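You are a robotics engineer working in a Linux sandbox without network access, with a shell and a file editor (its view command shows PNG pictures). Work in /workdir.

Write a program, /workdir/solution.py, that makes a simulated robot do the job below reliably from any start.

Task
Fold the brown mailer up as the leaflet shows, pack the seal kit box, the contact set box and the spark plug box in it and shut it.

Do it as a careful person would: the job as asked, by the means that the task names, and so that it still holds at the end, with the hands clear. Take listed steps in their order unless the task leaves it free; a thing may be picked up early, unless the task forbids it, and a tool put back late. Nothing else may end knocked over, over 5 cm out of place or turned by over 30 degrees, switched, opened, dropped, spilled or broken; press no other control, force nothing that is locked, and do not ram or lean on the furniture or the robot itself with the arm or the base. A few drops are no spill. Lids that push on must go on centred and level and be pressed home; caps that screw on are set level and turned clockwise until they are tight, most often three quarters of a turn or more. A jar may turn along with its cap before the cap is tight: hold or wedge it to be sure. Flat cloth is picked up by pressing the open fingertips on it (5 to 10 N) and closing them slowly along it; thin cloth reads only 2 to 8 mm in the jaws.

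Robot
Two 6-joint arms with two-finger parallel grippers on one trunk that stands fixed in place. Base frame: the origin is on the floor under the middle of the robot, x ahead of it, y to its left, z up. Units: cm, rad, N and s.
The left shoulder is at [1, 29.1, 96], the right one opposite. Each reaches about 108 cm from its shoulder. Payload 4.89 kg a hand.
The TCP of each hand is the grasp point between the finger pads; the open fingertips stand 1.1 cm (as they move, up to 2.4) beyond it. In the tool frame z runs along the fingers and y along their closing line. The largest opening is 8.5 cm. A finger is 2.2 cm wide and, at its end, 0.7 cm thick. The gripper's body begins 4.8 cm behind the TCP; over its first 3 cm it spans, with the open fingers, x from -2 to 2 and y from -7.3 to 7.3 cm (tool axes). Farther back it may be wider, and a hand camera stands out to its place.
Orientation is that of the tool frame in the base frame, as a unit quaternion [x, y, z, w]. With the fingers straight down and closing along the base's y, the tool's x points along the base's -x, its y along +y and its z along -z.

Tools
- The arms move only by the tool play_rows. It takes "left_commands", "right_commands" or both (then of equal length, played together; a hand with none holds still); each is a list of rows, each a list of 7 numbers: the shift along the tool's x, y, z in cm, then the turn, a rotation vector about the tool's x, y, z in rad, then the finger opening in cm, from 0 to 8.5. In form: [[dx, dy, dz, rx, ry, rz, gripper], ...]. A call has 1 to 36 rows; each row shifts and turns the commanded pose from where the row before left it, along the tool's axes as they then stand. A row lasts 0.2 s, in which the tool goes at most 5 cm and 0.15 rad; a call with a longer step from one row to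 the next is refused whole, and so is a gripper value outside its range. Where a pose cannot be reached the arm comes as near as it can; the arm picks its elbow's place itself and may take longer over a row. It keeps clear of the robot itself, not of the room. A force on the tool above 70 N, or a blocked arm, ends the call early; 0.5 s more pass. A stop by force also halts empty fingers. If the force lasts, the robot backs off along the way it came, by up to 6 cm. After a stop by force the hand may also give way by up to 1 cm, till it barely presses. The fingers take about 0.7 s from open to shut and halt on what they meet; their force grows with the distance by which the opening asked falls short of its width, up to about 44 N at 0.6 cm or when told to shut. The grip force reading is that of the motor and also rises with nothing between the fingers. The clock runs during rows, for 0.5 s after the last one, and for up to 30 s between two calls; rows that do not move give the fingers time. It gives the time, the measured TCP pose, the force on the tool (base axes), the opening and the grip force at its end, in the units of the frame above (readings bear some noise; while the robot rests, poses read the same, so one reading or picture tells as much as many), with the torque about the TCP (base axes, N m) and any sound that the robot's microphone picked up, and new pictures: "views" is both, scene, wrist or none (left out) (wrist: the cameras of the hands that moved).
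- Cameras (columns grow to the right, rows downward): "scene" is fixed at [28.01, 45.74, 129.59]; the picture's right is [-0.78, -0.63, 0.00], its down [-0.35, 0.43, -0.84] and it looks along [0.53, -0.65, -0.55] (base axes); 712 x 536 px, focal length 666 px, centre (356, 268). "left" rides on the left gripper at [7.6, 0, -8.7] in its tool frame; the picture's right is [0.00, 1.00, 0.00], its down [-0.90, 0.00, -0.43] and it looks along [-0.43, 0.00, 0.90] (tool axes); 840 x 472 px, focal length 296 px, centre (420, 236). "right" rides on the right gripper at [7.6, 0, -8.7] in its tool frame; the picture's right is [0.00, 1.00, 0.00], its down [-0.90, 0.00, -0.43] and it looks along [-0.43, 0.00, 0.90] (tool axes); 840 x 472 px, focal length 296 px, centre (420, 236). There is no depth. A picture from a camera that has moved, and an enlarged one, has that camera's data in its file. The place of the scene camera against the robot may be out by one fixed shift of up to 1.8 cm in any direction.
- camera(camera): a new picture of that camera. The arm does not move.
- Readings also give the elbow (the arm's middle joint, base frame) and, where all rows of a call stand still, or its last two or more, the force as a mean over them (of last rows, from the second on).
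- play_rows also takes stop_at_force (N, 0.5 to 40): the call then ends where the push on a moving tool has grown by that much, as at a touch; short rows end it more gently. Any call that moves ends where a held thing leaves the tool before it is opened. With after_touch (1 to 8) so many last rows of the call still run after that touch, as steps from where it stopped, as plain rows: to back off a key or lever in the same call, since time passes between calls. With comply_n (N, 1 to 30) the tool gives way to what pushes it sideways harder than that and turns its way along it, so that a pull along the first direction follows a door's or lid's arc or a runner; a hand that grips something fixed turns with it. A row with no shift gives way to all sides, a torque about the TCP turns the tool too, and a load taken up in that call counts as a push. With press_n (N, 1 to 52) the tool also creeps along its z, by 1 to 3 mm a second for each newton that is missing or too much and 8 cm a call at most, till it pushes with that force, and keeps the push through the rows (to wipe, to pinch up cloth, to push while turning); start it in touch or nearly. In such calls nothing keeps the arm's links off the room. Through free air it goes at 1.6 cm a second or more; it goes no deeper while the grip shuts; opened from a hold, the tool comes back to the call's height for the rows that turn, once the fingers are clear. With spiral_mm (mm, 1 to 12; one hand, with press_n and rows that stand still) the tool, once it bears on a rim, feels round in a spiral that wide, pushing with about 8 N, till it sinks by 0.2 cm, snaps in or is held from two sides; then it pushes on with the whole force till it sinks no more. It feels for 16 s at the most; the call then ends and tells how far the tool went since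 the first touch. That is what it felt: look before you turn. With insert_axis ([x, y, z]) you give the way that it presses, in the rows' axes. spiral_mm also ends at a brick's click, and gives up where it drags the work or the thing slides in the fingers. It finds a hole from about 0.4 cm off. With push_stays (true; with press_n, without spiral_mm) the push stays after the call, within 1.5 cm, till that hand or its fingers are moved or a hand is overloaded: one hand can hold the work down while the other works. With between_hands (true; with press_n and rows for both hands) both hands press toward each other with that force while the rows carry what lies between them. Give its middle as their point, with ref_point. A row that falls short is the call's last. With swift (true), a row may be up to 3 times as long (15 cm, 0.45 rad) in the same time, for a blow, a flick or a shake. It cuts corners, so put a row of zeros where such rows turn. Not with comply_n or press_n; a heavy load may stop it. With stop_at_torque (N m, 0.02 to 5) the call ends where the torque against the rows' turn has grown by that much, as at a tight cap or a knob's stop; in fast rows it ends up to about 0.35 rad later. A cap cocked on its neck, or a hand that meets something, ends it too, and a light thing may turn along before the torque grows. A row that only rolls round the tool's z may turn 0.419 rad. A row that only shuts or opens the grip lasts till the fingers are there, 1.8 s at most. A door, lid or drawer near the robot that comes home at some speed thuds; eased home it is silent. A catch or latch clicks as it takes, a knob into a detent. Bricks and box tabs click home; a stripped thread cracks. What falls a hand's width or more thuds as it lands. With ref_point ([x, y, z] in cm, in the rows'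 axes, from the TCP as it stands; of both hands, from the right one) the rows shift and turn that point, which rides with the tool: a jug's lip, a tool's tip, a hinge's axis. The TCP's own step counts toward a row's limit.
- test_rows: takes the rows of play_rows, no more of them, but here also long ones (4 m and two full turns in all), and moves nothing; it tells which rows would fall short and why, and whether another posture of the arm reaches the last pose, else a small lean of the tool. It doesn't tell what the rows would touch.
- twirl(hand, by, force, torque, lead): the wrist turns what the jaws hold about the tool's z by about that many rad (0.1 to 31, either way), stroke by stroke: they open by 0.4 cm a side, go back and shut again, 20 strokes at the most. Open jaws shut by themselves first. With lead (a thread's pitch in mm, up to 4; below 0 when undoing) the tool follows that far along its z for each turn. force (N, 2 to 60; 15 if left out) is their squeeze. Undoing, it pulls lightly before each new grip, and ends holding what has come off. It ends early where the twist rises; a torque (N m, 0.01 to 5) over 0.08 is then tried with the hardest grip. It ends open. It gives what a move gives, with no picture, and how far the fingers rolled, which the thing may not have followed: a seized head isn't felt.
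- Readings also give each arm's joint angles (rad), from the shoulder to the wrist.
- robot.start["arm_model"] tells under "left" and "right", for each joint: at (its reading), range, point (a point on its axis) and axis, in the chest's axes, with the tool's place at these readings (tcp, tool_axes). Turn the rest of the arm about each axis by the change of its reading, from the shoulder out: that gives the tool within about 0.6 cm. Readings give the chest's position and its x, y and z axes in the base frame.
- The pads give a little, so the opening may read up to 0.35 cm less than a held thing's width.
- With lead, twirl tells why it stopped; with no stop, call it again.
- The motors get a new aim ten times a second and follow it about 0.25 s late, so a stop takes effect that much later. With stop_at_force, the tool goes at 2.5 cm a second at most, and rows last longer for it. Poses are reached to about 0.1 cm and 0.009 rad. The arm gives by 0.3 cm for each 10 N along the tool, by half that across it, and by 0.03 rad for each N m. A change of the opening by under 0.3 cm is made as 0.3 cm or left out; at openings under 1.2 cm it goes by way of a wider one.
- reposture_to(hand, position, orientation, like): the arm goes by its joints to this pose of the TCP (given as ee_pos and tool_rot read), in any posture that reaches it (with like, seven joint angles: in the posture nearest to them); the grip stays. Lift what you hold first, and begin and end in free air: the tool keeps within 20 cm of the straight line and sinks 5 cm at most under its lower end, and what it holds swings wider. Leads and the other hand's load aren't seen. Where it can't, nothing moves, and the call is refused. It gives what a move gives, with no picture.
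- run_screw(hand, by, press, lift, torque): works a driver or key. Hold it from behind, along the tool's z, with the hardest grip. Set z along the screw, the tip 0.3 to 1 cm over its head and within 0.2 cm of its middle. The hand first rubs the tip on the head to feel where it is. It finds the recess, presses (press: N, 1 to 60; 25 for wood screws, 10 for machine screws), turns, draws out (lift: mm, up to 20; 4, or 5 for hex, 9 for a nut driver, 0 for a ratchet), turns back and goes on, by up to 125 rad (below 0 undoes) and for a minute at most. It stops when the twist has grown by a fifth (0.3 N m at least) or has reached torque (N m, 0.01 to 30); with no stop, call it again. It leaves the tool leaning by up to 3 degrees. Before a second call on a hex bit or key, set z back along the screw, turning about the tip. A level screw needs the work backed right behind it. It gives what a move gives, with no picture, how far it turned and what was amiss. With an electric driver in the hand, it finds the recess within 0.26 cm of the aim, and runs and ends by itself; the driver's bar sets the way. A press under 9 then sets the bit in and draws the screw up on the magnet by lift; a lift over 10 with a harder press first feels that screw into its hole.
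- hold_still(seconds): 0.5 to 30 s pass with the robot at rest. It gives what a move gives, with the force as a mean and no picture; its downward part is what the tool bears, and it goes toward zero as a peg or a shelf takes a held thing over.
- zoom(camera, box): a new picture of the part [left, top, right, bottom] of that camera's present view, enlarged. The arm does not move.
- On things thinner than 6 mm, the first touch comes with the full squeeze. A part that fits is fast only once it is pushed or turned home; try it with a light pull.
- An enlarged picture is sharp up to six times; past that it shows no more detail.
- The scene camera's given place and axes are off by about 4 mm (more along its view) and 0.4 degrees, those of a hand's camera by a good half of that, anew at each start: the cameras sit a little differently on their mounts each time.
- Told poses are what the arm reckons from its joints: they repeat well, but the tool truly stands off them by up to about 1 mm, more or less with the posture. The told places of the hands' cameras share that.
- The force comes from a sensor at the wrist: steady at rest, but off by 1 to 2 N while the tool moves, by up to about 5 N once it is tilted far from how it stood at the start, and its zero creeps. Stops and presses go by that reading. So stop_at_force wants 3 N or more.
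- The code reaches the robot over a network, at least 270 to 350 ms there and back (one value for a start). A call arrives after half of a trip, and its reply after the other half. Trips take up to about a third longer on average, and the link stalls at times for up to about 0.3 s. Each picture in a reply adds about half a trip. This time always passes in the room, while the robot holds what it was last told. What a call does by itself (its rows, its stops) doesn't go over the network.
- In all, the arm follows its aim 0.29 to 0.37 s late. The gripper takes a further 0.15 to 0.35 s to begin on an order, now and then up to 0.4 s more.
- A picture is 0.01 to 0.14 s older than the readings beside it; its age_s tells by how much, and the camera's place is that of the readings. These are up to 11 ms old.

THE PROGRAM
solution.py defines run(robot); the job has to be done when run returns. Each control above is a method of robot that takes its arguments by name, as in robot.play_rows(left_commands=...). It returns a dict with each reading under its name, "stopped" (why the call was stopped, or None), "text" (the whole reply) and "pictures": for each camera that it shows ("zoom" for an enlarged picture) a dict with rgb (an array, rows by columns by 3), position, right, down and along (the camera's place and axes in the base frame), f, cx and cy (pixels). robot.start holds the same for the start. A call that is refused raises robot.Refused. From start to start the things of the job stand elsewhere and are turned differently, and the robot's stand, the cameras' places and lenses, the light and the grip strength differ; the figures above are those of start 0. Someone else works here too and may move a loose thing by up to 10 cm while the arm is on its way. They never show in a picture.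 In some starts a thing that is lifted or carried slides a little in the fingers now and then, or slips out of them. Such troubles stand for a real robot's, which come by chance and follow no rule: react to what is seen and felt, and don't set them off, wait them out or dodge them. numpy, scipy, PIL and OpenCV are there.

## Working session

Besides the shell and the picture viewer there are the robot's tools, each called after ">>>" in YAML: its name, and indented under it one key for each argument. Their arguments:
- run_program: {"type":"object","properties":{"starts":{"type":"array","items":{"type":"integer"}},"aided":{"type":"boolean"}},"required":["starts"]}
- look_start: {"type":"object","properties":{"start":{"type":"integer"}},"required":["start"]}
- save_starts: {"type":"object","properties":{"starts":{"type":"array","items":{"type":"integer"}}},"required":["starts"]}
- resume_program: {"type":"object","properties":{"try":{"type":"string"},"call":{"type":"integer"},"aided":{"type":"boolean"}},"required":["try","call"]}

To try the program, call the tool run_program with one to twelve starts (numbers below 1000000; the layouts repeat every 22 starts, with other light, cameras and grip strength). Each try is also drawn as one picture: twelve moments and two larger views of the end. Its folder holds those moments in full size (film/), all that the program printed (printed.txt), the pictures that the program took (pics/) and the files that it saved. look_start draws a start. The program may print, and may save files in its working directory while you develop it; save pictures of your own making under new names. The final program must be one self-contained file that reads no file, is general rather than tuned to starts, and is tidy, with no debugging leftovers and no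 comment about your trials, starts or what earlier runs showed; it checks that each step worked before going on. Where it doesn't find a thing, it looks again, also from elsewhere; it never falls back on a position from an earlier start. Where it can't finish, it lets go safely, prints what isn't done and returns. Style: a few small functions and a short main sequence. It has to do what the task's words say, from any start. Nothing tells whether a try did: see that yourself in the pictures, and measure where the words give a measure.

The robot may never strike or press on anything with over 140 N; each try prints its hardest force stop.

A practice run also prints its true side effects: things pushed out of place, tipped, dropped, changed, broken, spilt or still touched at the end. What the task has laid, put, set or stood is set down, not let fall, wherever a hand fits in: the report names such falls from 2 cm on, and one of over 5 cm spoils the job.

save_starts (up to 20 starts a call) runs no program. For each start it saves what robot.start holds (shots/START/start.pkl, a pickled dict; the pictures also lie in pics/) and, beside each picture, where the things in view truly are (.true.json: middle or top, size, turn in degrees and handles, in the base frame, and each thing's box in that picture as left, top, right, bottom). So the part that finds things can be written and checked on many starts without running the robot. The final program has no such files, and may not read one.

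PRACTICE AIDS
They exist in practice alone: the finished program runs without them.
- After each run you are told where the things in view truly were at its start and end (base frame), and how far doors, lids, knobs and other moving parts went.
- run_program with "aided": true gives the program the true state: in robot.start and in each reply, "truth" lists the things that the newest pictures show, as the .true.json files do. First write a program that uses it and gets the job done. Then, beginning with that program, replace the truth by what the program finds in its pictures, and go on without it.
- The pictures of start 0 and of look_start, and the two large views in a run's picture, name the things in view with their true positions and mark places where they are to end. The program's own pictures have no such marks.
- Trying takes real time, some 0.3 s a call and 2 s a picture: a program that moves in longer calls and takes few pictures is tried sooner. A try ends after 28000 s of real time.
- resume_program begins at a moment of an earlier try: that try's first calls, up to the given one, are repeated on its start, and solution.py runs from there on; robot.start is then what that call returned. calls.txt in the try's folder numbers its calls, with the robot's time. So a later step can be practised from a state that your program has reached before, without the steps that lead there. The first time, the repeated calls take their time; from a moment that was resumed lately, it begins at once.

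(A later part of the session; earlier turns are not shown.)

```bash
cd /workdir/runs; cut -c1-170 031_start20/log.txt | head -190
```

```text
1 _look:1 t2 L [63.0,22.0,25.0] F[0,0,0] R [63.0,-22.0,25.0] F[0,0,0] 
    [76.6,0.0,121.0]  | stale:
5 feel_table:4 t6 L [12.1,-6.7,10.0] F[0,0,0] R [-10.1,6.7,10.1] F[0,0,0] 
6 feel_table:6 t8 L [6.1,-3.1,2.5] F[0,0,0] R F[0,0,0] 
7 feel_table:7 t11 L [6.2,-3.1,0.4] F[0,1,1] R F[0,0,0] stopped in row 11 (left hand): the force on the tool changed by as much as was asked; the commanded pose now l
8 feel_table:9 t13 L [12.1,-6.7,10.1] F[-1,0,0] R F[0,0,0] 
9 feel_table:6 t14 L F[0,0,0] R [-4.1,3.1,2.6] F[0,0,0] 
10 feel_table:7 t18 L F[0,0,0] R [-4.1,3.1,0.3] F[0,0,1] stopped in row 12 (right hand): the force on the tool changed by as much as was asked; the commanded pose now 
11 feel_table:9 t21 L F[0,0,0] R [-10.1,6.6,10.0] F[0,0,0] 
12 _look:1 t22 L [20.4,-8.8,25.0] F[0,0,0] R [-17.3,13.8,24.9] F[0,0,-1] 
    [76.6,0.0,121.0]  | stale:
16 pick:8 t27 L F[0,0,0] R [-17.6,19.9,10.1] F[1,0,0] g6.92/0 
    seal kit box [68.6,-25.4,-113.0]
18 pick:16 t29 L F[0,0,0] R [-17.6,19.9,4.6] F[0,0,0] g6.92/0 
19 pick:17 t31 L F[0,0,0] R [-17.7,19.9,1.1] F[0,0,0] g6.92/0 
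20 pick:18 t33 L F[0,0,0] R [-17.7,19.9,0.6] F[0,0,1] g4.48/5 
21 pick:20 t34 L F[-1,0,0] R [-17.7,20.0,4.1] F[0,0,-1] g4.48/4 
22 put_aside:5 t37 L F[0,1,0] R [-26.8,21.5,4.1] F[1,0,0] g4.48/5 
23 set_down:2 t39 L F[0,0,0] R [-26.7,21.5,1.8] F[0,0,0] g4.48/4 
24 set_down:3 t41 L F[0,0,0] R [-26.7,21.5,0.6] F[0,0,0] g4.48/5 stopped in row 5 (right hand): the force on the tool changed by as much as was asked; the commanded pose 
25 set_down:6 t42 L F[0,0,0] R [-26.7,21.5,0.9] F[0,0,1] g6.10/0 
26 set_down:7 t44 L F[0,0,0] R [-26.8,21.5,4.1] F[0,0,-1] g6.10/0 
27 _look:1 t47 L [20.4,-8.8,25.0] F[1,1,0] R [-17.4,14.0,25.0] F[0,0,0] 
    [76.6,0.0,121.0]  | stale:
31 slide_blank:16 t52 L [24.7,-10.3,5.0] F[0,0,0] R [-8.2,16.7,5.2] F[0,0,0] 
34 slide_blank:18 t56 L [23.6,-9.1,0.1] F[3,-2,3] R [-7.1,15.5,0.1] F[1,0,0] 
35 slide_blank:19 t62 L [18.1,-12.5,0.0] F[4,1,5] R [10.4,26.1,0.1] F[0,0,0] 
36 slide_blank:20 t64 L [18.1,-13.7,10.0] F[0,0,0] R [10.3,27.2,10.2] F[1,0,0] 
37 _look:1 t68 L [21.2,6.4,24.9] F[0,0,0] R [-22.3,-0.5,25.1] F[0,1,0] 
    [65.8,-0.2,83.0]  | stale:
41 slide_blank:16 t72 L [7.7,17.0,5.2] F[0,1,0] R [-7.8,-17.1,5.1] F[1,0,0] 
44 slide_blank:18 t76 L [6.6,15.9,0.1] F[0,0,0] R [-6.6,-15.9,0.0] F[0,0,0] 
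45 slide_blank:19 t81 L [19.3,6.0,0.1] F[1,0,0] R [-14.9,1.5,0.1] F[0,0,0] 
46 slide_blank:20 t83 L [20.4,5.7,10.2] F[0,0,0] R [-16.0,1.9,10.1] F[1,0,0] 
47 _look:1 t86 L [5.9,21.5,25.2] F[0,0,0] R [-11.5,-19.0,25.2] F[0,0,0] 
    [62.2,2.4,24.0]  | stale:
51 slide_blank:16 t91 L [7.7,17.1,5.2] F[0,0,1] R [-7.7,-17.2,5.0] F[0,1,0] 
54 slide_blank:18 t95 L [6.6,15.9,0.2] F[0,0,0] R [-6.5,-16.0,0.0] F[-1,0,2] 
55 slide_blank:19 t99 L [12.9,13.4,0.2] F[0,1,0] R [-11.9,-10.5,0.0] F[0,-2,5] 
56 slide_blank:20 t101 L [14.0,13.8,10.3] F[0,1,0] R [-13.1,-10.8,9.9] F[0,1,0] 
57 _look:1 t104 L [-3.0,22.0,25.2] F[0,0,0] R [-3.0,-22.0,24.9] F[0,0,0] 
    [61.9,3.9,1.0]  | stale:
61 _calibrate:2 t109 L [4.1,25.0,25.2] F[-1,-1,0] R [4.0,-25.0,25.0] F[0,1,0] 
64 _calibrate:2 t113 L [12.1,21.0,25.2] F[0,0,0] R [12.0,-21.0,25.0] F[0,0,0] 
67 _calibrate:4 t119 L [-2.9,22.0,25.2] F[0,0,0] R [-3.0,-22.0,25.0] F[0,1,0] 
68 start_walls:21 t122 L [-13.2,2.0,8.3] F[0,0,0] R [10.0,2.1,5.5] F[0,1,2] 
71 start_walls:22 t125 L [-13.2,2.0,0.2] F[0,0,1] R [10.1,2.1,0.8] F[-3,1,31] 
72 start_walls:24 t127 L [-12.5,2.0,0.1] F[-11,1,1] R F[-2,1,30] 
73 start_walls:25 t131 L [-11.0,2.0,5.4] F[-15,1,5] R F[-1,2,30] 
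74 start_walls:27 t136 L [4.8,2.0,16.3] F[-1,-2,3] R F[-2,2,30] 
75 start_walls:29 t138 L [-10.1,3.0,1.5] F[-1,0,3] R F[4,2,28] 
76 start_walls:30 t143 L F[0,0,3] R [3.3,1.0,4.1] F[1,0,2] 
77 start_walls:31 t146 L F[1,0,3] R [1.5,1.0,0.5] F[-5,-2,33] 
78 start_walls:32 t149 L [-7.0,3.0,5.1] F[0,0,2] R F[-5,-2,33] 
79 start_walls:33 t152 L [-8.0,24.0,16.4] F[0,0,0] R F[-6,-1,33] 
80 start_walls:34 t154 L F[0,0,0] R [0.5,-3.1,12.2] F[1,1,1] 
81 _look:1 t156 L [-2.5,22.1,25.2] F[0,0,0] R [-3.3,-22.0,24.9] F[0,0,0] 
    [62.4,4.1,0.0] front=14 | stale: back
PRINT FAILED crease the walls ['front']
85 start_walls:21 t161 L [-13.2,2.0,8.1] F[0,0,0] R [10.0,2.1,5.6] F[0,1,2] 
88 start_walls:22 t165 L [-13.3,1.9,0.1] F[-2,0,3] R [10.0,2.1,0.8] F[-4,-1,28] 
89 start_walls:24 t167 L [-12.2,1.9,0.1] F[-4,0,2] R F[-4,0,28] 
90 start_walls:25 t171 L [-10.7,1.9,5.0] F[-1,0,1] R F[-4,-1,29] 
91 start_walls:27 t176 L [4.7,2.0,16.1] F[-2,-1,1] R F[-4,0,28] 
92 start_walls:29 t178 L [-10.0,2.9,1.2] F[0,0,2] R F[-4,-1,29] 
93 start_walls:30 t182 L F[0,0,1] R [3.2,1.0,4.2] F[0,1,2] 
94 start_walls:31 t185 L F[-1,0,2] R [1.4,1.1,0.5] F[-5,-2,29] 
95 start_walls:32 t189 L [-7.2,2.9,4.9] F[-4,0,-1] R F[-5,-2,29] 
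96 start_walls:33 t192 L [-8.0,24.0,16.2] F[0,0,0] R F[-6,-2,30] 
97 start_walls:34 t194 L F[0,0,0] R [0.4,-3.0,12.4] F[0,1,1] 
98 _look:1 t197 L [-2.9,22.0,25.1] F[0,0,0] R [-3.0,-22.0,25.0] F[0,1,0] 
    [62.2,4.1,0.0]  | stale: front back
102 fold_back_wall:11 t204 L [22.5,19.0,17.1] F[1,0,0] R [-2.5,-4.5,9.8] F[3,0,1] 
105 fold_back_wall:12 t207 L [22.2,10.2,2.5] F[1,0,1] R [-2.4,-3.5,1.0] F[4,-2,30] 
106 fold_back_wall:13 t215 L [4.3,1.7,4.6] F[3,2,1] R F[4,-3,31] 
107 fold_back_wall:16 t219 L [1.7,1.6,2.1] F[9,0,15] R F[4,-4,30] 
108 fold_back_wall:17 t223 L [13.0,6.1,4.2] F[1,0,0] R F[4,-2,30] 
109 fold_back_wall:18 t229 L [-8.1,24.1,16.1] F[0,0,0] R F[3,-1,31] 
110 fold_back_wall:19 t230 L F[0,0,0] R [-3.6,-6.0,12.8] F[3,1,1] 
111 _look:1 t233 L [-3.1,22.2,25.1] F[0,0,0] R [-3.0,-22.0,25.0] F[0,1,0] 
    [62.2,4.1,0.0] backER=-33 backE=-33 | stale: back lid
115 fold_front_wall:10 t237 L [-13.9,5.9,8.1] F[0,0,2] R [1.5,-3.4,10.4] F[1,0,1] 
118 fold_front_wall:11 t240 L [-10.1,3.0,2.1] F[0,0,1] R [2.6,-1.4,0.5] F[2,1,30] 
119 fold_front_wall:12 t245 L [-2.1,3.0,3.4] F[-10,0,7] R F[2,1,30] 
120 fold_front_wall:13 t248 L [-1.3,3.0,2.1] F[-7,2,13] R F[3,2,30] 
121 fold_front_wall:14 t251 L [-13.0,7.9,10.1] F[0,0,1] R F[1,2,31] 
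122 fold_front_wall:15 t253 L [-8.0,23.9,16.2] F[0,-1,0] R [0.5,-4.0,12.4] F[1,1,1] 
123 _look:1 t255 L [-3.0,21.9,25.1] F[0,0,0] R [-3.0,-21.9,25.1] F[0,1,0] 
    [62.2,4.1,0.0] frontE=-35 backER=-33 backE=-33 frontER=-36 | stale: front
127 fold_ears:15 t260 L [4.1,25.9,12.1] F[1,0,0] R [-0.0,-3.9,10.0] F[0,0,1] 
130 fold_ears:16 t263 L [10.6,11.3,1.7] F[2,11,3] R [0.0,-3.3,0.7] F[-2,-2,26] 
131 fold_ears:17 t268 L [4.7,6.0,3.0] F[-5,3,2] R F[-1,-1,25] 
132 fold_ears:18 t272 L [-10.2,10.5,2.1] F[0,0,1] R F[-2,-2,25] 
133 fold_ears:20 t276 L [-4.4,6.1,3.1] F[6,4,2] R F[-2,-2,25] 
134 fold_ears:21 t279 L [-0.9,4.9,10.1] F[1,0,0] R F[-1,-3,25] 
135 fold_ears:23 t281 L [-7.9,23.9,16.1] F[0,-1,0] R [-0.1,-3.9,10.0] F[0,1,0] 
136 _look:1 t285 L [-2.9,21.9,25.1] F[0,-1,0] R [-3.1,-22.0,25.1] F[0,1,0] 
    [62.3,4.1,0.0] frontE=90 backER=-33 backE=90 frontER=-36 | stale:
140 fold_ears:15 t290 L [0.0,4.0,10.1] F[1,1,0] R [4.0,-26.0,12.1] F[1,1,2] 
143 fold_ears:16 t294 L [0.1,3.3,0.7] F[0,2,26] R [10.6,-11.2,1.6] F[3,-7,5] 
144 fold_ears:17 t300 L F[0,3,26] R [4.8,-6.0,2.8] F[1,1,1] 
145 fold_ears:18 t303 L F[-1,2,26] R [-10.2,-10.6,2.0] F[1,1,0] 
146 fold_ears:20 t307 L F[-1,2,26] R [-4.6,-6.0,2.8] F[1,0,1] 
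147 fold_ears:21 t310 L F[0,3,26] R [-1.0,-5.0,10.0] F[0,1,0] 
148 fold_ears:23 t312 L [-0.0,4.0,10.2] F[0,0,0] R [-7.9,-24.0,16.0] F[0,1,0] 
149 _look:1 t315 L [-3.1,22.0,25.2] F[0,0,0] R [-2.9,-22.0,25.0] F[0,1,0] 
    [62.3,4.1,0.0] frontE=90 backER=87 backE=90 frontER=88 | stale:
153 roll_side:13 t321 L [-7.9,20.0,12.1] F[-1,0,0] R [0.0,-3.9,10.1] F[0,1,1] 
156 roll_side:14 t325 L F[-1,0,0] R [0.1,-3.2,0.7] F[-2,-1,25] 
157 straighten_walls:10 t333 L [10.2,14.4,9.7] F[1,0,0] R F[-3,-1,25] 
158 straighten_walls:10 t337 L [5.1,22.9,10.0] F[1,0,0] R F[-3,0,25] 
159 lift_side:7 t340 L [0.2,24.0,0.1] F[-2,2,7] R F[-2,0,24] 
160 lift_side:9 t343 L [0.2,23.0,0.1] F[-1,13,8] R F[-2,-1,24] 
161 lift_side:10 t346 L [0.2,21.6,1.0] F[1,0,0] R F[-3,-4,25] 
162 roll_side:19 t349 L [0.1,16.0,5.8] F[2,3,1] R F[-3,-3,25] 
163 roll_side:22 t353 L [0.1,6.2,6.9] F[0,2,2] R F[-3,-3,25] 
164 roll_side:25 t356 L [0.1,9.0,6.9] F[-1,0,2] g5.51/0 R F[-3,-3,25] 
165 roll_side:26 t358 L [0.2,8.9,5.2] F[-2,-1,4] g5.55/1 R F[-2,-3,25] 
166 roll_side:27 t361 L [0.0,9.3,2.8] F[-1,-3,0] g3.63/2 R F[-3,-3,25] 
167 roll_side:28 t363 L [0.1,9.4,2.7] F[-1,-4,-1] g1.92/2 R F[-3,-3,25] 
168 roll_side:29 t365 L [0.1,9.4,2.8] F[-3,-1,0] g0.93/23 R F[-2,-3,25] 
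169 roll_side:34 t366 L [0.1,9.4,2.9] F[0,-1,1] g2.66/0 R F[-2,-3,25] 
170 roll_side:35 t368 L [0.1,13.0,11.0] F[0,0,0] R F[-3,-2,24] 
171 roll_side:36 t370 L [0.2,9.3,6.3] F[-1,0,26] R F[-1,-1,24] 
172 roll_side:37 t373 L [-7.8,23.9,15.9] F[0,0,0] R [0.0,-3.9,10.0] F[0,1,0] 
173 _look:1 t376 L [-2.8,22.0,24.9] F[0,0,0] R [-2.9,-22.0,25.0] F[0,1,0] 
    [62.4,4.0,0.0] frontE=89 inner=58 top=42 outer=50 backER=87 backE=87 frontER=88 | stale:
PRINT FAILED roll the left wall in ['outer', 'top', 'inner']
177 roll_side:13 t381 L [-8.1,20.0,12.0] F[-1,0,0] R [-0.0,-3.9,10.0] F[0,1,1] 
180 roll_side:14 t384 L F[0,0,0] R [0.1,-3.2,0.7] F[-3,-2,25] 
181 straighten_walls:10 t393 L [10.1,14.4,9.8] F[1,1,0] R F[-3,-2,24] 
182 straighten_walls:10 t396 L [4.9,22.9,10.1] F[1,0,0] R F[-2,-1,24] 
183 roll_side:21 t399 L [-0.1,20.9,0.8] F[-1,0,6] R F[-2,1,4] stopped in row 15 (left hand): the force on the tool passed its limit at 85 N (the readings are from after t
PRINT Not done, from this step on: stopped in row 15 (left hand): the force on the tool passed its limit at 85 N (the readings are from after the stop); the commanded pos
184 let_go:7 t401 L [-0.1,20.9,0.8] F[-1,0,5] R [0.2,-3.2,0.7] F[1,0,3] 
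185 let_go:11 t404 L [-0.0,26.8,24.4] F[2,1,0] R [0.0,-6.7,23.7] F[0,1,0] 
```

```bash
cd /workdir/runs; cut -c1-200 031_start13/log.txt; cat 031_start13/printed.txt
```

```text
1 _look:1 t2 L [63.0,22.1,25.0] F[0,1,0] R [63.0,-22.0,25.0] F[-1,0,0] 
    [64.5,8.5,26.0]  | stale:
5 feel_table:4 t7 L [6.6,11.7,10.0] F[0,0,0] R [-4.7,-11.8,10.0] F[0,0,0] 
6 feel_table:6 t9 L [3.6,5.4,2.5] F[-1,0,0] R F[0,0,0] 
7 feel_table:7 t12 L [3.6,5.4,0.3] F[0,0,1] R F[0,0,0] stopped in row 11 (left hand): the force on the tool changed by as much as was asked; the commanded pose now l
8 feel_table:9 t14 L [6.7,11.8,10.0] F[0,0,-1] R F[0,0,0] 
9 feel_table:6 t15 L F[0,0,-1] R [-1.6,-5.5,2.5] F[0,0,0] 
10 feel_table:7 t18 L F[0,0,-1] R [-1.7,-5.5,0.3] F[0,0,0] stopped in row 11 (right hand): the force on the tool changed by as much as was asked; the commanded pose now 
11 feel_table:9 t21 L F[0,0,-1] R [-4.7,-11.6,10.0] F[0,0,0] 
12 _look:1 t23 L [6.9,21.1,25.0] F[0,0,0] R [-12.4,-18.3,25.0] F[0,1,0] 
    [64.5,8.5,26.0]  | stale:
16 feel_table:4 t26 L [6.7,11.7,10.0] F[0,0,0] R [-4.7,-11.7,10.0] F[0,0,0] 
17 feel_table:6 t28 L [3.6,5.4,2.5] F[0,0,-1] R F[0,0,0] 
18 feel_table:7 t31 L [3.6,5.4,0.3] F[0,0,1] R F[0,0,0] stopped in row 11 (left hand): the force on the tool changed by as much as was asked; the commanded pose now l
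19 feel_table:9 t33 L [6.7,11.7,9.9] F[0,0,0] R F[0,0,0] 
20 feel_table:6 t36 L F[0,-1,0] R [-1.6,-5.5,2.6] F[-1,0,0] 
21 feel_table:7 t39 L F[0,-1,0] R [-1.7,-5.5,0.3] F[0,0,1] stopped in row 11 (right hand): the force on the tool changed by as much as was asked; the commanded pose now 
22 feel_table:9 t42 L F[0,0,0] R [-4.7,-11.6,9.9] F[0,0,-1] 
23 _look:1 t43 L [6.9,21.0,25.0] F[0,0,0] R [-12.3,-18.4,24.9] F[0,0,0] 
    [64.5,8.5,26.0]  | stale:
27 feel_table:4 t47 L [6.6,11.7,10.0] F[0,0,0] R [-4.6,-11.5,10.0] F[0,-1,0] 
28 feel_table:6 t49 L [3.6,5.4,2.5] F[0,0,0] R F[0,0,0] 
29 feel_table:7 t52 L [3.6,5.4,0.3] F[0,0,1] R F[0,0,0] stopped in row 11 (left hand): the force on the tool changed by as much as was asked; the commanded pose now l
30 feel_table:9 t54 L [6.6,11.7,10.0] F[0,0,0] R F[0,0,0] 
31 feel_table:6 t56 L F[0,0,0] R [-1.7,-5.5,2.6] F[0,0,0] 
32 feel_table:7 t59 L F[0,0,0] R [-1.7,-5.5,0.3] F[-1,0,1] stopped in row 11 (right hand): the force on the tool changed by as much as was asked; the commanded pose now 
33 feel_table:9 t62 L F[0,0,0] R [-4.7,-11.7,10.0] F[0,0,-1] 
34 _look:1 t64 L [6.9,21.0,25.0] F[0,-1,0] R [-12.3,-18.4,24.9] F[0,0,-1] 
    [64.5,8.5,26.0]  | stale:
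PRINT Not done, from this step on: feel the table
38 let_go:7 t67 L [6.9,21.0,25.0] F[-1,0,0] R [-12.3,-18.4,25.0] F[0,-1,0] 
39 let_go:11 t69 L [6.9,21.0,25.0] F[0,0,0] R [-12.3,-18.4,25.0] F[0,0,0] 
Not done, from this step on: feel the table
```

```bash
cd /workdir/runs; cut -c1-170 031_start5/log.txt | sed -n '/start_walls:21/,$p'
```

```text
48 start_walls:21 t85 L [-13.2,2.0,8.0] F[1,1,0] R [10.2,2.0,5.5] F[-2,0,-1] 
51 start_walls:22 t89 L [-13.2,2.0,-0.0] F[0,0,1] R [10.2,2.0,0.8] F[-4,-1,24] 
52 start_walls:24 t91 L [-12.6,1.9,-0.1] F[-12,-1,2] R F[-4,-1,24] 
53 start_walls:25 t95 L [-10.7,2.0,5.0] F[-1,-1,-1] R F[-3,-1,24] 
54 start_walls:27 t99 L [4.7,2.0,16.0] F[-1,-1,0] R F[-3,-1,24] 
55 start_walls:29 t102 L [-10.0,2.9,1.2] F[1,-2,2] R F[-3,-1,24] 
56 start_walls:30 t106 L F[0,-1,2] R [3.4,1.0,4.1] F[-1,0,-2] 
57 start_walls:31 t110 L F[-1,-1,-2] R [1.6,1.0,0.5] F[-9,-3,26] 
58 start_walls:32 t113 L [-7.1,3.0,4.9] F[-4,-1,1] R F[-8,-3,26] 
59 start_walls:33 t117 L [-7.9,24.0,15.9] F[0,0,0] R F[-8,-3,26] 
60 start_walls:34 t120 L F[0,0,0] R [0.6,-3.0,12.4] F[-1,0,-3] 
61 _look:1 t122 L [-2.5,22.1,25.0] F[-1,0,0] R [-3.2,-22.0,25.0] F[0,0,0] 
    [70.7,4.0,1.0]  | stale: front back
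65 fold_back_wall:11 t129 L [22.5,18.9,17.0] F[0,1,1] R [-2.4,-4.5,9.9] F[2,-2,-5] 
68 fold_back_wall:12 t133 L [22.2,10.0,2.4] F[0,1,2] R [-2.4,-3.5,1.0] F[1,-3,22] 
69 fold_back_wall:13 t141 L [4.2,1.6,4.6] F[3,3,2] R F[1,-3,23] 
70 fold_back_wall:16 t146 L [1.6,1.5,2.0] F[10,1,15] R F[1,-3,22] 
71 fold_back_wall:17 t149 L [12.9,6.0,4.1] F[-1,1,2] R F[2,-3,22] 
72 fold_back_wall:18 t156 L [-8.1,24.0,16.0] F[0,0,0] R F[2,-3,22] 
73 fold_back_wall:19 t158 L F[0,0,0] R [-3.6,-6.0,12.9] F[1,-1,-5] 
74 _look:1 t161 L [-2.7,22.1,25.0] F[0,0,0] R [-3.4,-22.0,25.1] F[1,0,0] 
    [70.7,4.0,1.0] backER=-33 backE=-33 | stale: back lid
78 fold_front_wall:10 t165 L [-14.1,6.0,8.1] F[1,-1,2] R [1.5,-3.5,10.4] F[0,-1,-2] 
81 fold_front_wall:11 t169 L [-10.2,3.0,2.0] F[0,-1,1] R [2.7,-1.5,0.5] F[0,0,22] 
82 fold_front_wall:12 t174 L [-2.2,3.0,3.3] F[-11,0,7] R F[1,0,21] 
83 fold_front_wall:13 t177 L [-1.5,2.9,2.0] F[-9,1,13] R F[1,0,21] 
84 fold_front_wall:14 t180 L [-13.2,8.0,10.1] F[1,-1,1] R F[-1,-3,23] 
85 fold_front_wall:15 t182 L [-8.0,24.0,16.1] F[0,0,0] R [0.5,-4.0,12.4] F[0,0,-3] 
86 _look:1 t184 L [-2.7,22.0,25.0] F[0,0,0] R [-3.4,-21.9,25.1] F[0,0,0] 
    [70.7,4.0,1.0] frontER=-36 frontE=-36 backER=-33 backE=-33 | stale: front
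90 fold_ears:15 t190 L [3.9,26.0,12.0] F[-1,1,2] R [0.1,-4.0,10.1] F[0,0,-1] 
93 fold_ears:16 t193 L [10.5,11.2,1.6] F[0,10,4] R [0.0,-3.3,0.7] F[-3,-1,20] 
94 fold_ears:17 t198 L [4.6,6.0,2.8] F[-2,1,1] R F[-3,0,20] 
95 fold_ears:18 t202 L [-10.3,10.4,2.0] F[0,0,1] R F[-4,-1,21] 
96 fold_ears:20 t206 L [-4.4,6.2,3.0] F[10,6,2] R F[-4,-1,21] 
97 fold_ears:21 t209 L [-1.0,5.0,10.0] F[-1,1,0] R F[-3,-1,20] 
98 fold_ears:23 t211 L [-8.1,24.0,16.0] F[0,0,0] R [0.0,-4.0,10.1] F[-1,1,-2] 
99 _look:1 t214 L [-2.6,22.0,25.0] F[0,1,0] R [-3.4,-21.9,25.1] F[0,0,0] 
    [70.8,3.9,1.0] frontER=-36 frontE=91 backER=-33 backE=90 | stale:
103 fold_ears:15 t220 L [-0.0,3.9,10.0] F[-1,1,1] R [4.0,-26.0,12.1] F[-1,0,-4] 
106 fold_ears:16 t223 L [0.1,3.3,0.6] F[-3,1,24] R [10.6,-11.3,1.6] F[0,-9,-4] 
107 fold_ears:17 t228 L F[-3,1,24] R [4.8,-6.0,2.9] F[1,-1,-2] 
108 fold_ears:18 t232 L F[-3,1,24] R [-10.2,-10.5,2.1] F[1,0,-2] 
109 fold_ears:20 t237 L F[-2,1,24] R [-4.6,-6.0,3.0] F[0,0,-1] 
110 fold_ears:21 t239 L F[-3,1,24] R [-1.0,-5.0,10.1] F[-1,0,-1] 
111 fold_ears:23 t241 L [0.0,4.0,10.0] F[0,1,1] R [-8.0,-24.0,16.0] F[0,0,-1] 
112 _look:1 t245 L [-2.6,22.0,25.1] F[0,0,0] R [-3.4,-21.9,25.1] F[0,0,-1] 
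    [70.8,4.0,1.0] frontER=88 frontE=91 backER=86 backE=90 | stale:
116 roll_side:13 t250 L [-8.1,19.9,12.0] F[0,0,0] R [0.2,-4.0,10.1] F[0,0,-1] 
119 roll_side:14 t254 L F[0,0,1] R [0.1,-3.3,0.7] F[-3,-1,20] 
120 straighten_walls:10 t262 L [10.1,14.4,9.8] F[-1,2,2] R F[-3,-1,21] 
121 straighten_walls:10 t265 L [5.0,22.9,10.1] F[0,0,2] R F[-3,-1,20] 
122 lift_side:7 t269 L [-0.0,24.0,0.0] F[-1,0,2] R F[-3,-1,21] 
123 lift_side:9 t271 L [-0.0,23.0,0.0] F[0,12,3] R F[-3,-1,21] 
124 lift_side:10 t274 L [0.0,22.2,1.3] F[-3,17,6] R F[-3,-4,21] 
125 roll_side:19 t277 L [-0.1,15.9,5.8] F[0,2,1] R F[-3,-5,21] 
126 roll_side:22 t282 L [-0.0,6.1,7.2] F[0,2,2] R F[-3,-5,20] 
127 roll_side:25 t285 L [-0.0,9.0,7.1] F[1,0,3] g5.52/0 R F[-3,-5,21] 
128 roll_side:26 t287 L [-0.0,8.9,5.4] F[-1,-1,6] g5.57/2 R F[-3,-5,21] 
129 roll_side:27 t290 L [-0.1,9.3,3.0] F[-1,-3,1] g3.67/2 R F[-3,-5,21] 
130 roll_side:28 t292 L [-0.1,9.3,2.9] F[-1,-5,-1] g1.87/2 R F[-3,-4,21] 
131 roll_side:29 t294 L [-0.1,9.3,3.0] F[-1,-7,1] g0.91/38 R F[-3,-3,21] 
132 roll_side:34 t297 L [-0.0,9.4,3.0] F[-1,-2,0] g2.64/1 R F[-3,-3,21] 
133 roll_side:35 t299 L [-0.1,12.9,11.1] F[-1,0,0] R F[-4,-5,20] 
134 roll_side:36 t302 L [0.0,9.3,6.2] F[0,1,19] R F[-2,-4,20] 
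135 roll_side:37 t304 L [-8.0,23.9,16.0] F[0,-1,0] R [0.1,-4.0,10.1] F[0,1,-2] 
136 _look:1 t308 L [-2.6,22.0,25.1] F[0,1,0] R [-3.4,-21.9,25.2] F[0,0,0] 
    [70.9,3.8,1.0] frontER=88 frontE=89 inner=61 top=39 outer=49 backER=86 backE=88 | stale:
PRINT FAILED roll the left wall in ['outer', 'top', 'inner']
140 roll_side:13 t313 L [-8.0,19.9,12.1] F[0,0,0] R [0.1,-4.0,10.1] F[0,0,-2] 
143 roll_side:14 t316 L F[0,0,0] R [0.1,-3.3,0.7] F[-3,-1,20] 
144 straighten_walls:10 t325 L [10.2,14.4,9.8] F[-1,2,3] R F[-3,0,20] 
145 straighten_walls:10 t328 L [5.0,23.0,10.1] F[0,1,2] R F[-3,0,20] 
146 roll_side:21 t332 L [-0.0,15.0,2.0] F[-1,1,1] R F[-3,0,20] 
147 roll_side:22 t337 L [-0.0,6.1,7.1] F[-1,1,0] R F[-3,0,20] 
148 roll_side:25 t340 L [-0.0,9.0,7.0] F[0,0,1] g5.47/0 R F[-3,0,20] 
149 roll_side:26 t342 L [-0.0,8.9,5.1] F[-1,0,1] g5.47/0 R F[-3,0,20] 
150 roll_side:27 t345 L [-0.0,9.4,3.0] F[-1,-1,0] g3.60/0 R F[-3,0,20] 
151 roll_side:28 t347 L [-0.0,9.3,3.0] F[0,0,1] g1.80/0 R F[-3,0,20] 
152 roll_side:29 t350 L [0.0,9.4,3.0] F[0,0,1] g0.31/33 R F[-3,0,20] 
153 roll_side:34 t352 L [-0.1,9.4,3.1] F[0,0,1] g2.59/0 R F[-3,0,20] 
154 roll_side:35 t354 L [-0.0,12.9,11.1] F[-1,0,1] R F[-3,0,20] 
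155 roll_side:36 t356 L [-0.2,9.3,5.3] F[0,1,1] R F[-2,0,20] 
156 roll_side:37 t359 L [-8.0,23.9,16.0] F[-1,0,0] R [0.1,-3.9,10.2] F[0,1,-2] 
157 _look:1 t362 L [-2.6,22.0,25.0] F[-1,0,0] R [-3.4,-21.9,25.1] F[1,0,0] 
    [70.9,3.8,1.0] frontER=88 frontE=91 inner=58 top=37 outer=30 backER=86 backE=90 | stale:
PRINT Not done, from this step on: roll the left wall in
161 let_go:7 t365 L [-2.6,22.0,25.0] F[0,0,0] R [-3.4,-21.9,25.1] F[0,1,0] 
162 let_go:11 t368 L [-2.6,22.0,25.0] F[-1,0,0] R [-3.4,-21.9,25.1] F[1,1,0] 
```

```bash
cd /workdir/runs; cut -c1-170 031_start16/log.txt | sed -n '/start_walls:21/,$p' | grep -v fold_ears | grep -v fold_back | grep -v fold_front; echo; cut -c1-200 024_start45/log.txt | tail -60
```

```text
63 start_walls:21 t108 L [-13.3,2.0,8.1] F[0,0,-1] R [10.1,2.2,5.6] F[0,-4,-1] 
66 start_walls:22 t112 L [-13.3,2.0,0.1] F[-2,0,2] R [10.1,2.1,0.8] F[-4,-4,26] 
67 start_walls:24 t114 L [-12.4,2.0,0.1] F[-8,-2,5] R F[-4,-4,26] 
68 start_walls:25 t118 L [-11.1,2.0,5.0] F[-14,4,2] R F[-2,-5,26] 
69 start_walls:27 t122 L [4.7,2.0,16.1] F[0,3,0] R F[-3,-5,27] 
70 start_walls:29 t125 L [-10.0,3.0,1.4] F[2,3,1] R F[-3,-5,26] 
71 start_walls:30 t129 L F[2,3,0] R [3.4,1.1,4.2] F[0,-4,0] 
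72 start_walls:31 t132 L F[3,3,0] R [1.6,1.1,0.5] F[-5,-6,28] 
73 start_walls:32 t135 L [-7.1,3.0,4.9] F[1,3,0] R F[-6,-8,28] 
74 start_walls:33 t139 L [-8.0,24.0,16.1] F[0,0,-1] R F[-6,-8,28] 
75 start_walls:34 t141 L F[0,0,0] R [0.6,-2.9,12.4] F[0,-3,-1] 
76 _look:1 t144 L [-2.6,22.1,25.1] F[0,1,0] R [-3.3,-21.9,25.0] F[1,0,0] 
    [61.7,2.0,1.0] front=9 | stale: back
PRINT FAILED crease the walls ['front']
80 start_walls:21 t149 L [-13.2,2.0,8.1] F[0,0,1] R [10.2,2.1,5.7] F[0,-5,0] 
83 start_walls:22 t152 L [-13.3,2.0,0.1] F[0,0,0] R [10.2,2.1,0.8] F[-4,-4,27] 
84 start_walls:24 t154 L [-12.3,2.0,0.1] F[-4,0,0] R F[-3,-4,27] 
85 start_walls:25 t158 L [-10.7,2.0,5.1] F[0,2,-2] R F[-4,-4,27] 
86 start_walls:27 t163 L [4.7,2.0,16.2] F[-1,4,0] R F[-3,-4,27] 
87 start_walls:29 t166 L [-9.9,3.0,1.4] F[1,2,-1] R F[-2,-5,27] 
88 start_walls:30 t170 L F[1,2,0] R [3.3,1.1,4.2] F[1,-4,0] 
89 start_walls:31 t173 L F[0,3,0] R [1.6,1.1,0.5] F[-4,-6,27] 
90 start_walls:32 t176 L [-7.1,3.0,4.9] F[-3,3,-3] R F[-5,-7,28] 
91 start_walls:33 t180 L [-7.9,24.1,16.1] F[0,0,0] R F[-5,-7,29] 
92 start_walls:34 t182 L F[0,0,0] R [0.6,-2.9,12.4] F[0,-5,0] 
93 _look:1 t185 L [-2.5,22.1,25.0] F[0,0,-1] R [-3.3,-21.9,25.0] F[1,0,0] 
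    [61.6,2.0,1.0]  | stale: front back
106 _look:1 t222 L [-2.7,22.1,25.2] F[0,0,0] R [-3.2,-21.9,24.9] F[1,1,0] 
    [61.6,2.0,1.0] backER=-33 | stale: back lid back_ear
118 _look:1 t243 L [-2.7,22.1,25.1] F[-1,0,0] R [-3.4,-21.9,25.1] F[0,0,0] 
    [61.6,2.0,1.0] frontE=-35 backE=-33 backER=-33 frontER=-35 | stale: front
131 _look:1 t273 L [-2.6,22.0,25.1] F[0,0,-1] R [-3.4,-22.0,25.2] F[0,0,0] 
    [61.6,2.0,0.0] frontE=90 backE=89 frontER=-35 | stale:
144 _look:1 t303 L [-3.0,22.0,25.2] F[0,0,-1] R [-2.9,-22.0,25.0] F[1,0,0] 
    [61.6,2.0,1.0] frontE=90 backE=89 backER=88 frontER=89 | stale:
148 roll_side:13 t308 L [-8.0,19.9,12.1] F[1,0,1] R [-0.0,-3.9,10.1] F[0,-3,0] 
151 roll_side:14 t311 L F[1,0,1] R [0.0,-3.2,0.7] F[-5,-6,24] 
152 straighten_walls:10 t319 L [10.2,14.4,10.0] F[3,1,-2] R F[-5,-4,24] 
153 straighten_walls:10 t322 L [5.0,23.0,10.2] F[3,1,-1] R F[-5,-5,24] 
154 lift_side:7 t326 L [-0.0,23.9,0.1] F[0,0,1] R F[-5,-5,24] 
155 lift_side:9 t328 L [0.0,23.0,0.1] F[-1,16,3] R F[-4,-5,24] 
156 lift_side:10 t331 L [0.0,22.2,1.4] F[-2,20,5] R F[-2,-8,24] 
157 roll_side:19 t334 L [-0.0,16.0,5.9] F[0,3,-1] R F[-2,-14,24] 
158 roll_side:22 t339 L [0.0,6.1,7.2] F[0,3,2] R F[-2,-13,25] 
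159 roll_side:25 t342 L [-0.0,9.0,7.2] F[0,0,2] g5.55/1 R F[-2,-13,24] 
160 roll_side:26 t344 L [-0.0,8.9,5.5] F[-1,-1,6] g5.55/2 R F[-2,-13,24] 
161 roll_side:27 t346 L [-0.1,9.3,3.0] F[1,-3,0] g3.60/2 R F[-2,-13,24] 
162 roll_side:28 t349 L [-0.1,9.3,2.9] F[0,-5,-2] g1.83/2 R F[-2,-10,24] 
163 roll_side:29 t350 L [-0.1,9.0,3.0] F[0,-11,1] g0.93/34 R F[-2,-6,24] 
164 roll_side:34 t353 L [-0.0,9.4,3.1] F[-1,-2,-1] g2.64/1 R F[-1,-6,24] 
165 roll_side:35 t356 L [-0.0,12.9,11.2] F[1,1,-1] R F[-2,-7,24] 
166 roll_side:36 t358 L [-0.0,9.4,6.2] F[-1,1,18] R F[0,-6,23] 
167 roll_side:37 t360 L [-8.0,23.9,16.1] F[0,0,0] R [0.0,-3.9,10.1] F[0,-2,0] 
168 _look:1 t364 L [-2.6,22.0,25.1] F[0,-1,-1] R [-3.4,-21.9,25.0] F[1,0,0] 
    [61.8,1.6,1.0] outer=49 top=33 inner=67 frontE=90 backE=86 backER=88 frontER=88 | stale:
PRINT FAILED roll the left wall in ['outer', 'top']
172 roll_side:13 t369 L [-8.0,19.9,12.1] F[1,-1,0] R [-0.1,-3.9,10.1] F[0,-3,-1] 
175 roll_side:14 t372 L F[1,0,0] R [-0.0,-3.2,0.7] F[-2,-3,24] 
176 straighten_walls:10 t380 L [10.1,14.4,9.9] F[3,1,-1] R F[-2,-3,24] 
177 straighten_walls:10 t383 L [5.0,22.9,10.2] F[2,0,-1] R F[-2,-3,24] 
178 roll_side:21 t387 L [0.0,22.9,0.8] F[1,3,3] R F[0,-3,2] stopped in row 14 (left hand): the force on the tool passed its limit at 70 N (the readings are from after the
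PRINT Not done, from this step on: stopped in row 14 (left hand): the force on the tool passed its limit at 70 N (the readings are from after the stop); the commanded pos
179 let_go:7 t388 L [0.0,22.8,0.8] F[1,3,3] R [-0.0,-3.2,0.7] F[1,-3,3] 
180 let_go:11 t391 L [0.0,28.9,24.4] F[1,1,-1] R [-0.1,-6.8,23.7] F[1,-3,-1] 

    beL=89 beR=90 feL=89 feR=90 front=87 innerL=57 innerR=105 outerL=89 outerR=90 topL=95 topR=74 ([66.3, 4.1, 74.1], 1.0, 0)
2 pinch t 236.8 L [-0.1,9.3,2.9] F[-1,-7,2] 1.81 R F[-3,0,23] 
    beL=89 beR=90 feL=89 feR=90 front=87 innerL=74 innerR=105 outerL=89 outerR=90 topL=89 topR=74 ([66.3, 4.2, 74.1], 1.0, 0)
4 up t 239.2 L [-0.1,9.6,3.2] F[-1,2,-8] 0.91 R F[-3,-1,24] 
    back=85 beL=90 beR=90 feL=90 feR=90 innerL=110 innerR=105 outerL=90 outerR=90 topL=70 topR=74 ([66.3, 4.2, 74.2], 1.0, 0)
6 down t 241.9 L [-0.0,9.6,3.1] F[-6,5,15] 0.91 R F[-1,0,22] 
    beL=90 beR=90 feL=90 feR=90 front=86 innerL=110 innerR=105 outerL=90 outerR=90 topL=70 topR=74 ([66.4, 4.2, 74.1], 1.0, 0)
8 open t 245.4 L [-0.0,9.6,2.4] F[0,0,0] 2.6 R F[-2,0,23] 
    back=85 beL=90 beR=90 feL=90 feR=90 innerL=106 innerR=105 outerL=90 outerR=90 topL=73 topR=74 ([66.4, 4.2, 74.1], 1.0, 0)
10 leave t 247.8 L [-0.0,16.0,11.9] F[0,0,0] 2.6 R F[-1,0,23] 
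    back=85 beR=90 feR=90 front=86 innerR=105 lid=-15 outerL=90 outerR=90 topL=74 topR=74 wingL=1 ([66.4, 4.2, 74.1], 1.0, 0)
12  t 253.3 L [0.1,3.3,0.6] F[0,-1,23] R [-0.1,-9.5,8.9] F[0,0,1] 2.6 
13  t 254.8 L F[0,-1,23] R [-0.2,-9.5,1.9] F[1,0,1] 2.6 
14 pinch t 256.7 L F[0,-1,23] R [-0.2,-9.5,1.9] F[1,1,2] 0.91 
    beL=90 beR=90 feL=90 feR=90 front=86 innerL=105 innerR=106 outerL=90 outerR=90 topL=74 topR=75 ([66.4, 4.2, 74.1], 1.0, 0)
16 down t 259.4 L F[0,-1,23] R [-0.2,-9.5,1.9] F[-2,2,9] 0.91 
    beL=90 beR=90 feL=90 feR=90 front=86 innerL=105 innerR=106 outerL=90 outerR=90 topL=74 topR=75 ([66.4, 4.2, 74.1], 1.0, 0)
18 open t 262.6 L F[0,-1,23] R [-0.2,-9.5,1.4] F[1,0,1] 2.6 
    beL=90 beR=90 feL=90 feR=90 front=86 innerL=105 innerR=104 outerL=90 outerR=90 topL=74 topR=75 ([66.4, 4.2, 74.1], 1.0, 0)
20 leave t 265.1 L F[0,-1,23] R [-0.1,-16.0,10.9] F[1,0,1] 2.64 
    back=85 beL=90 feL=90 front=86 innerL=104 lid=-15 outerL=90 outerR=90 topL=75 topR=75 wingR=1 ([66.4, 4.2, 74.1], 1.0, 0)
22  t 270.7 L [-8.0,24.0,16.0] F[1,-1,0] R [-7.9,-23.9,15.1] F[1,0,1] 
    beR=90 feL=90 feR=90 innerL=104 innerR=104 outerL=90 outerR=90 topL=75 topR=75 wingL=1 wingR=1 ([66.4, 4.2, 74.1], 1.0, 0)
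```

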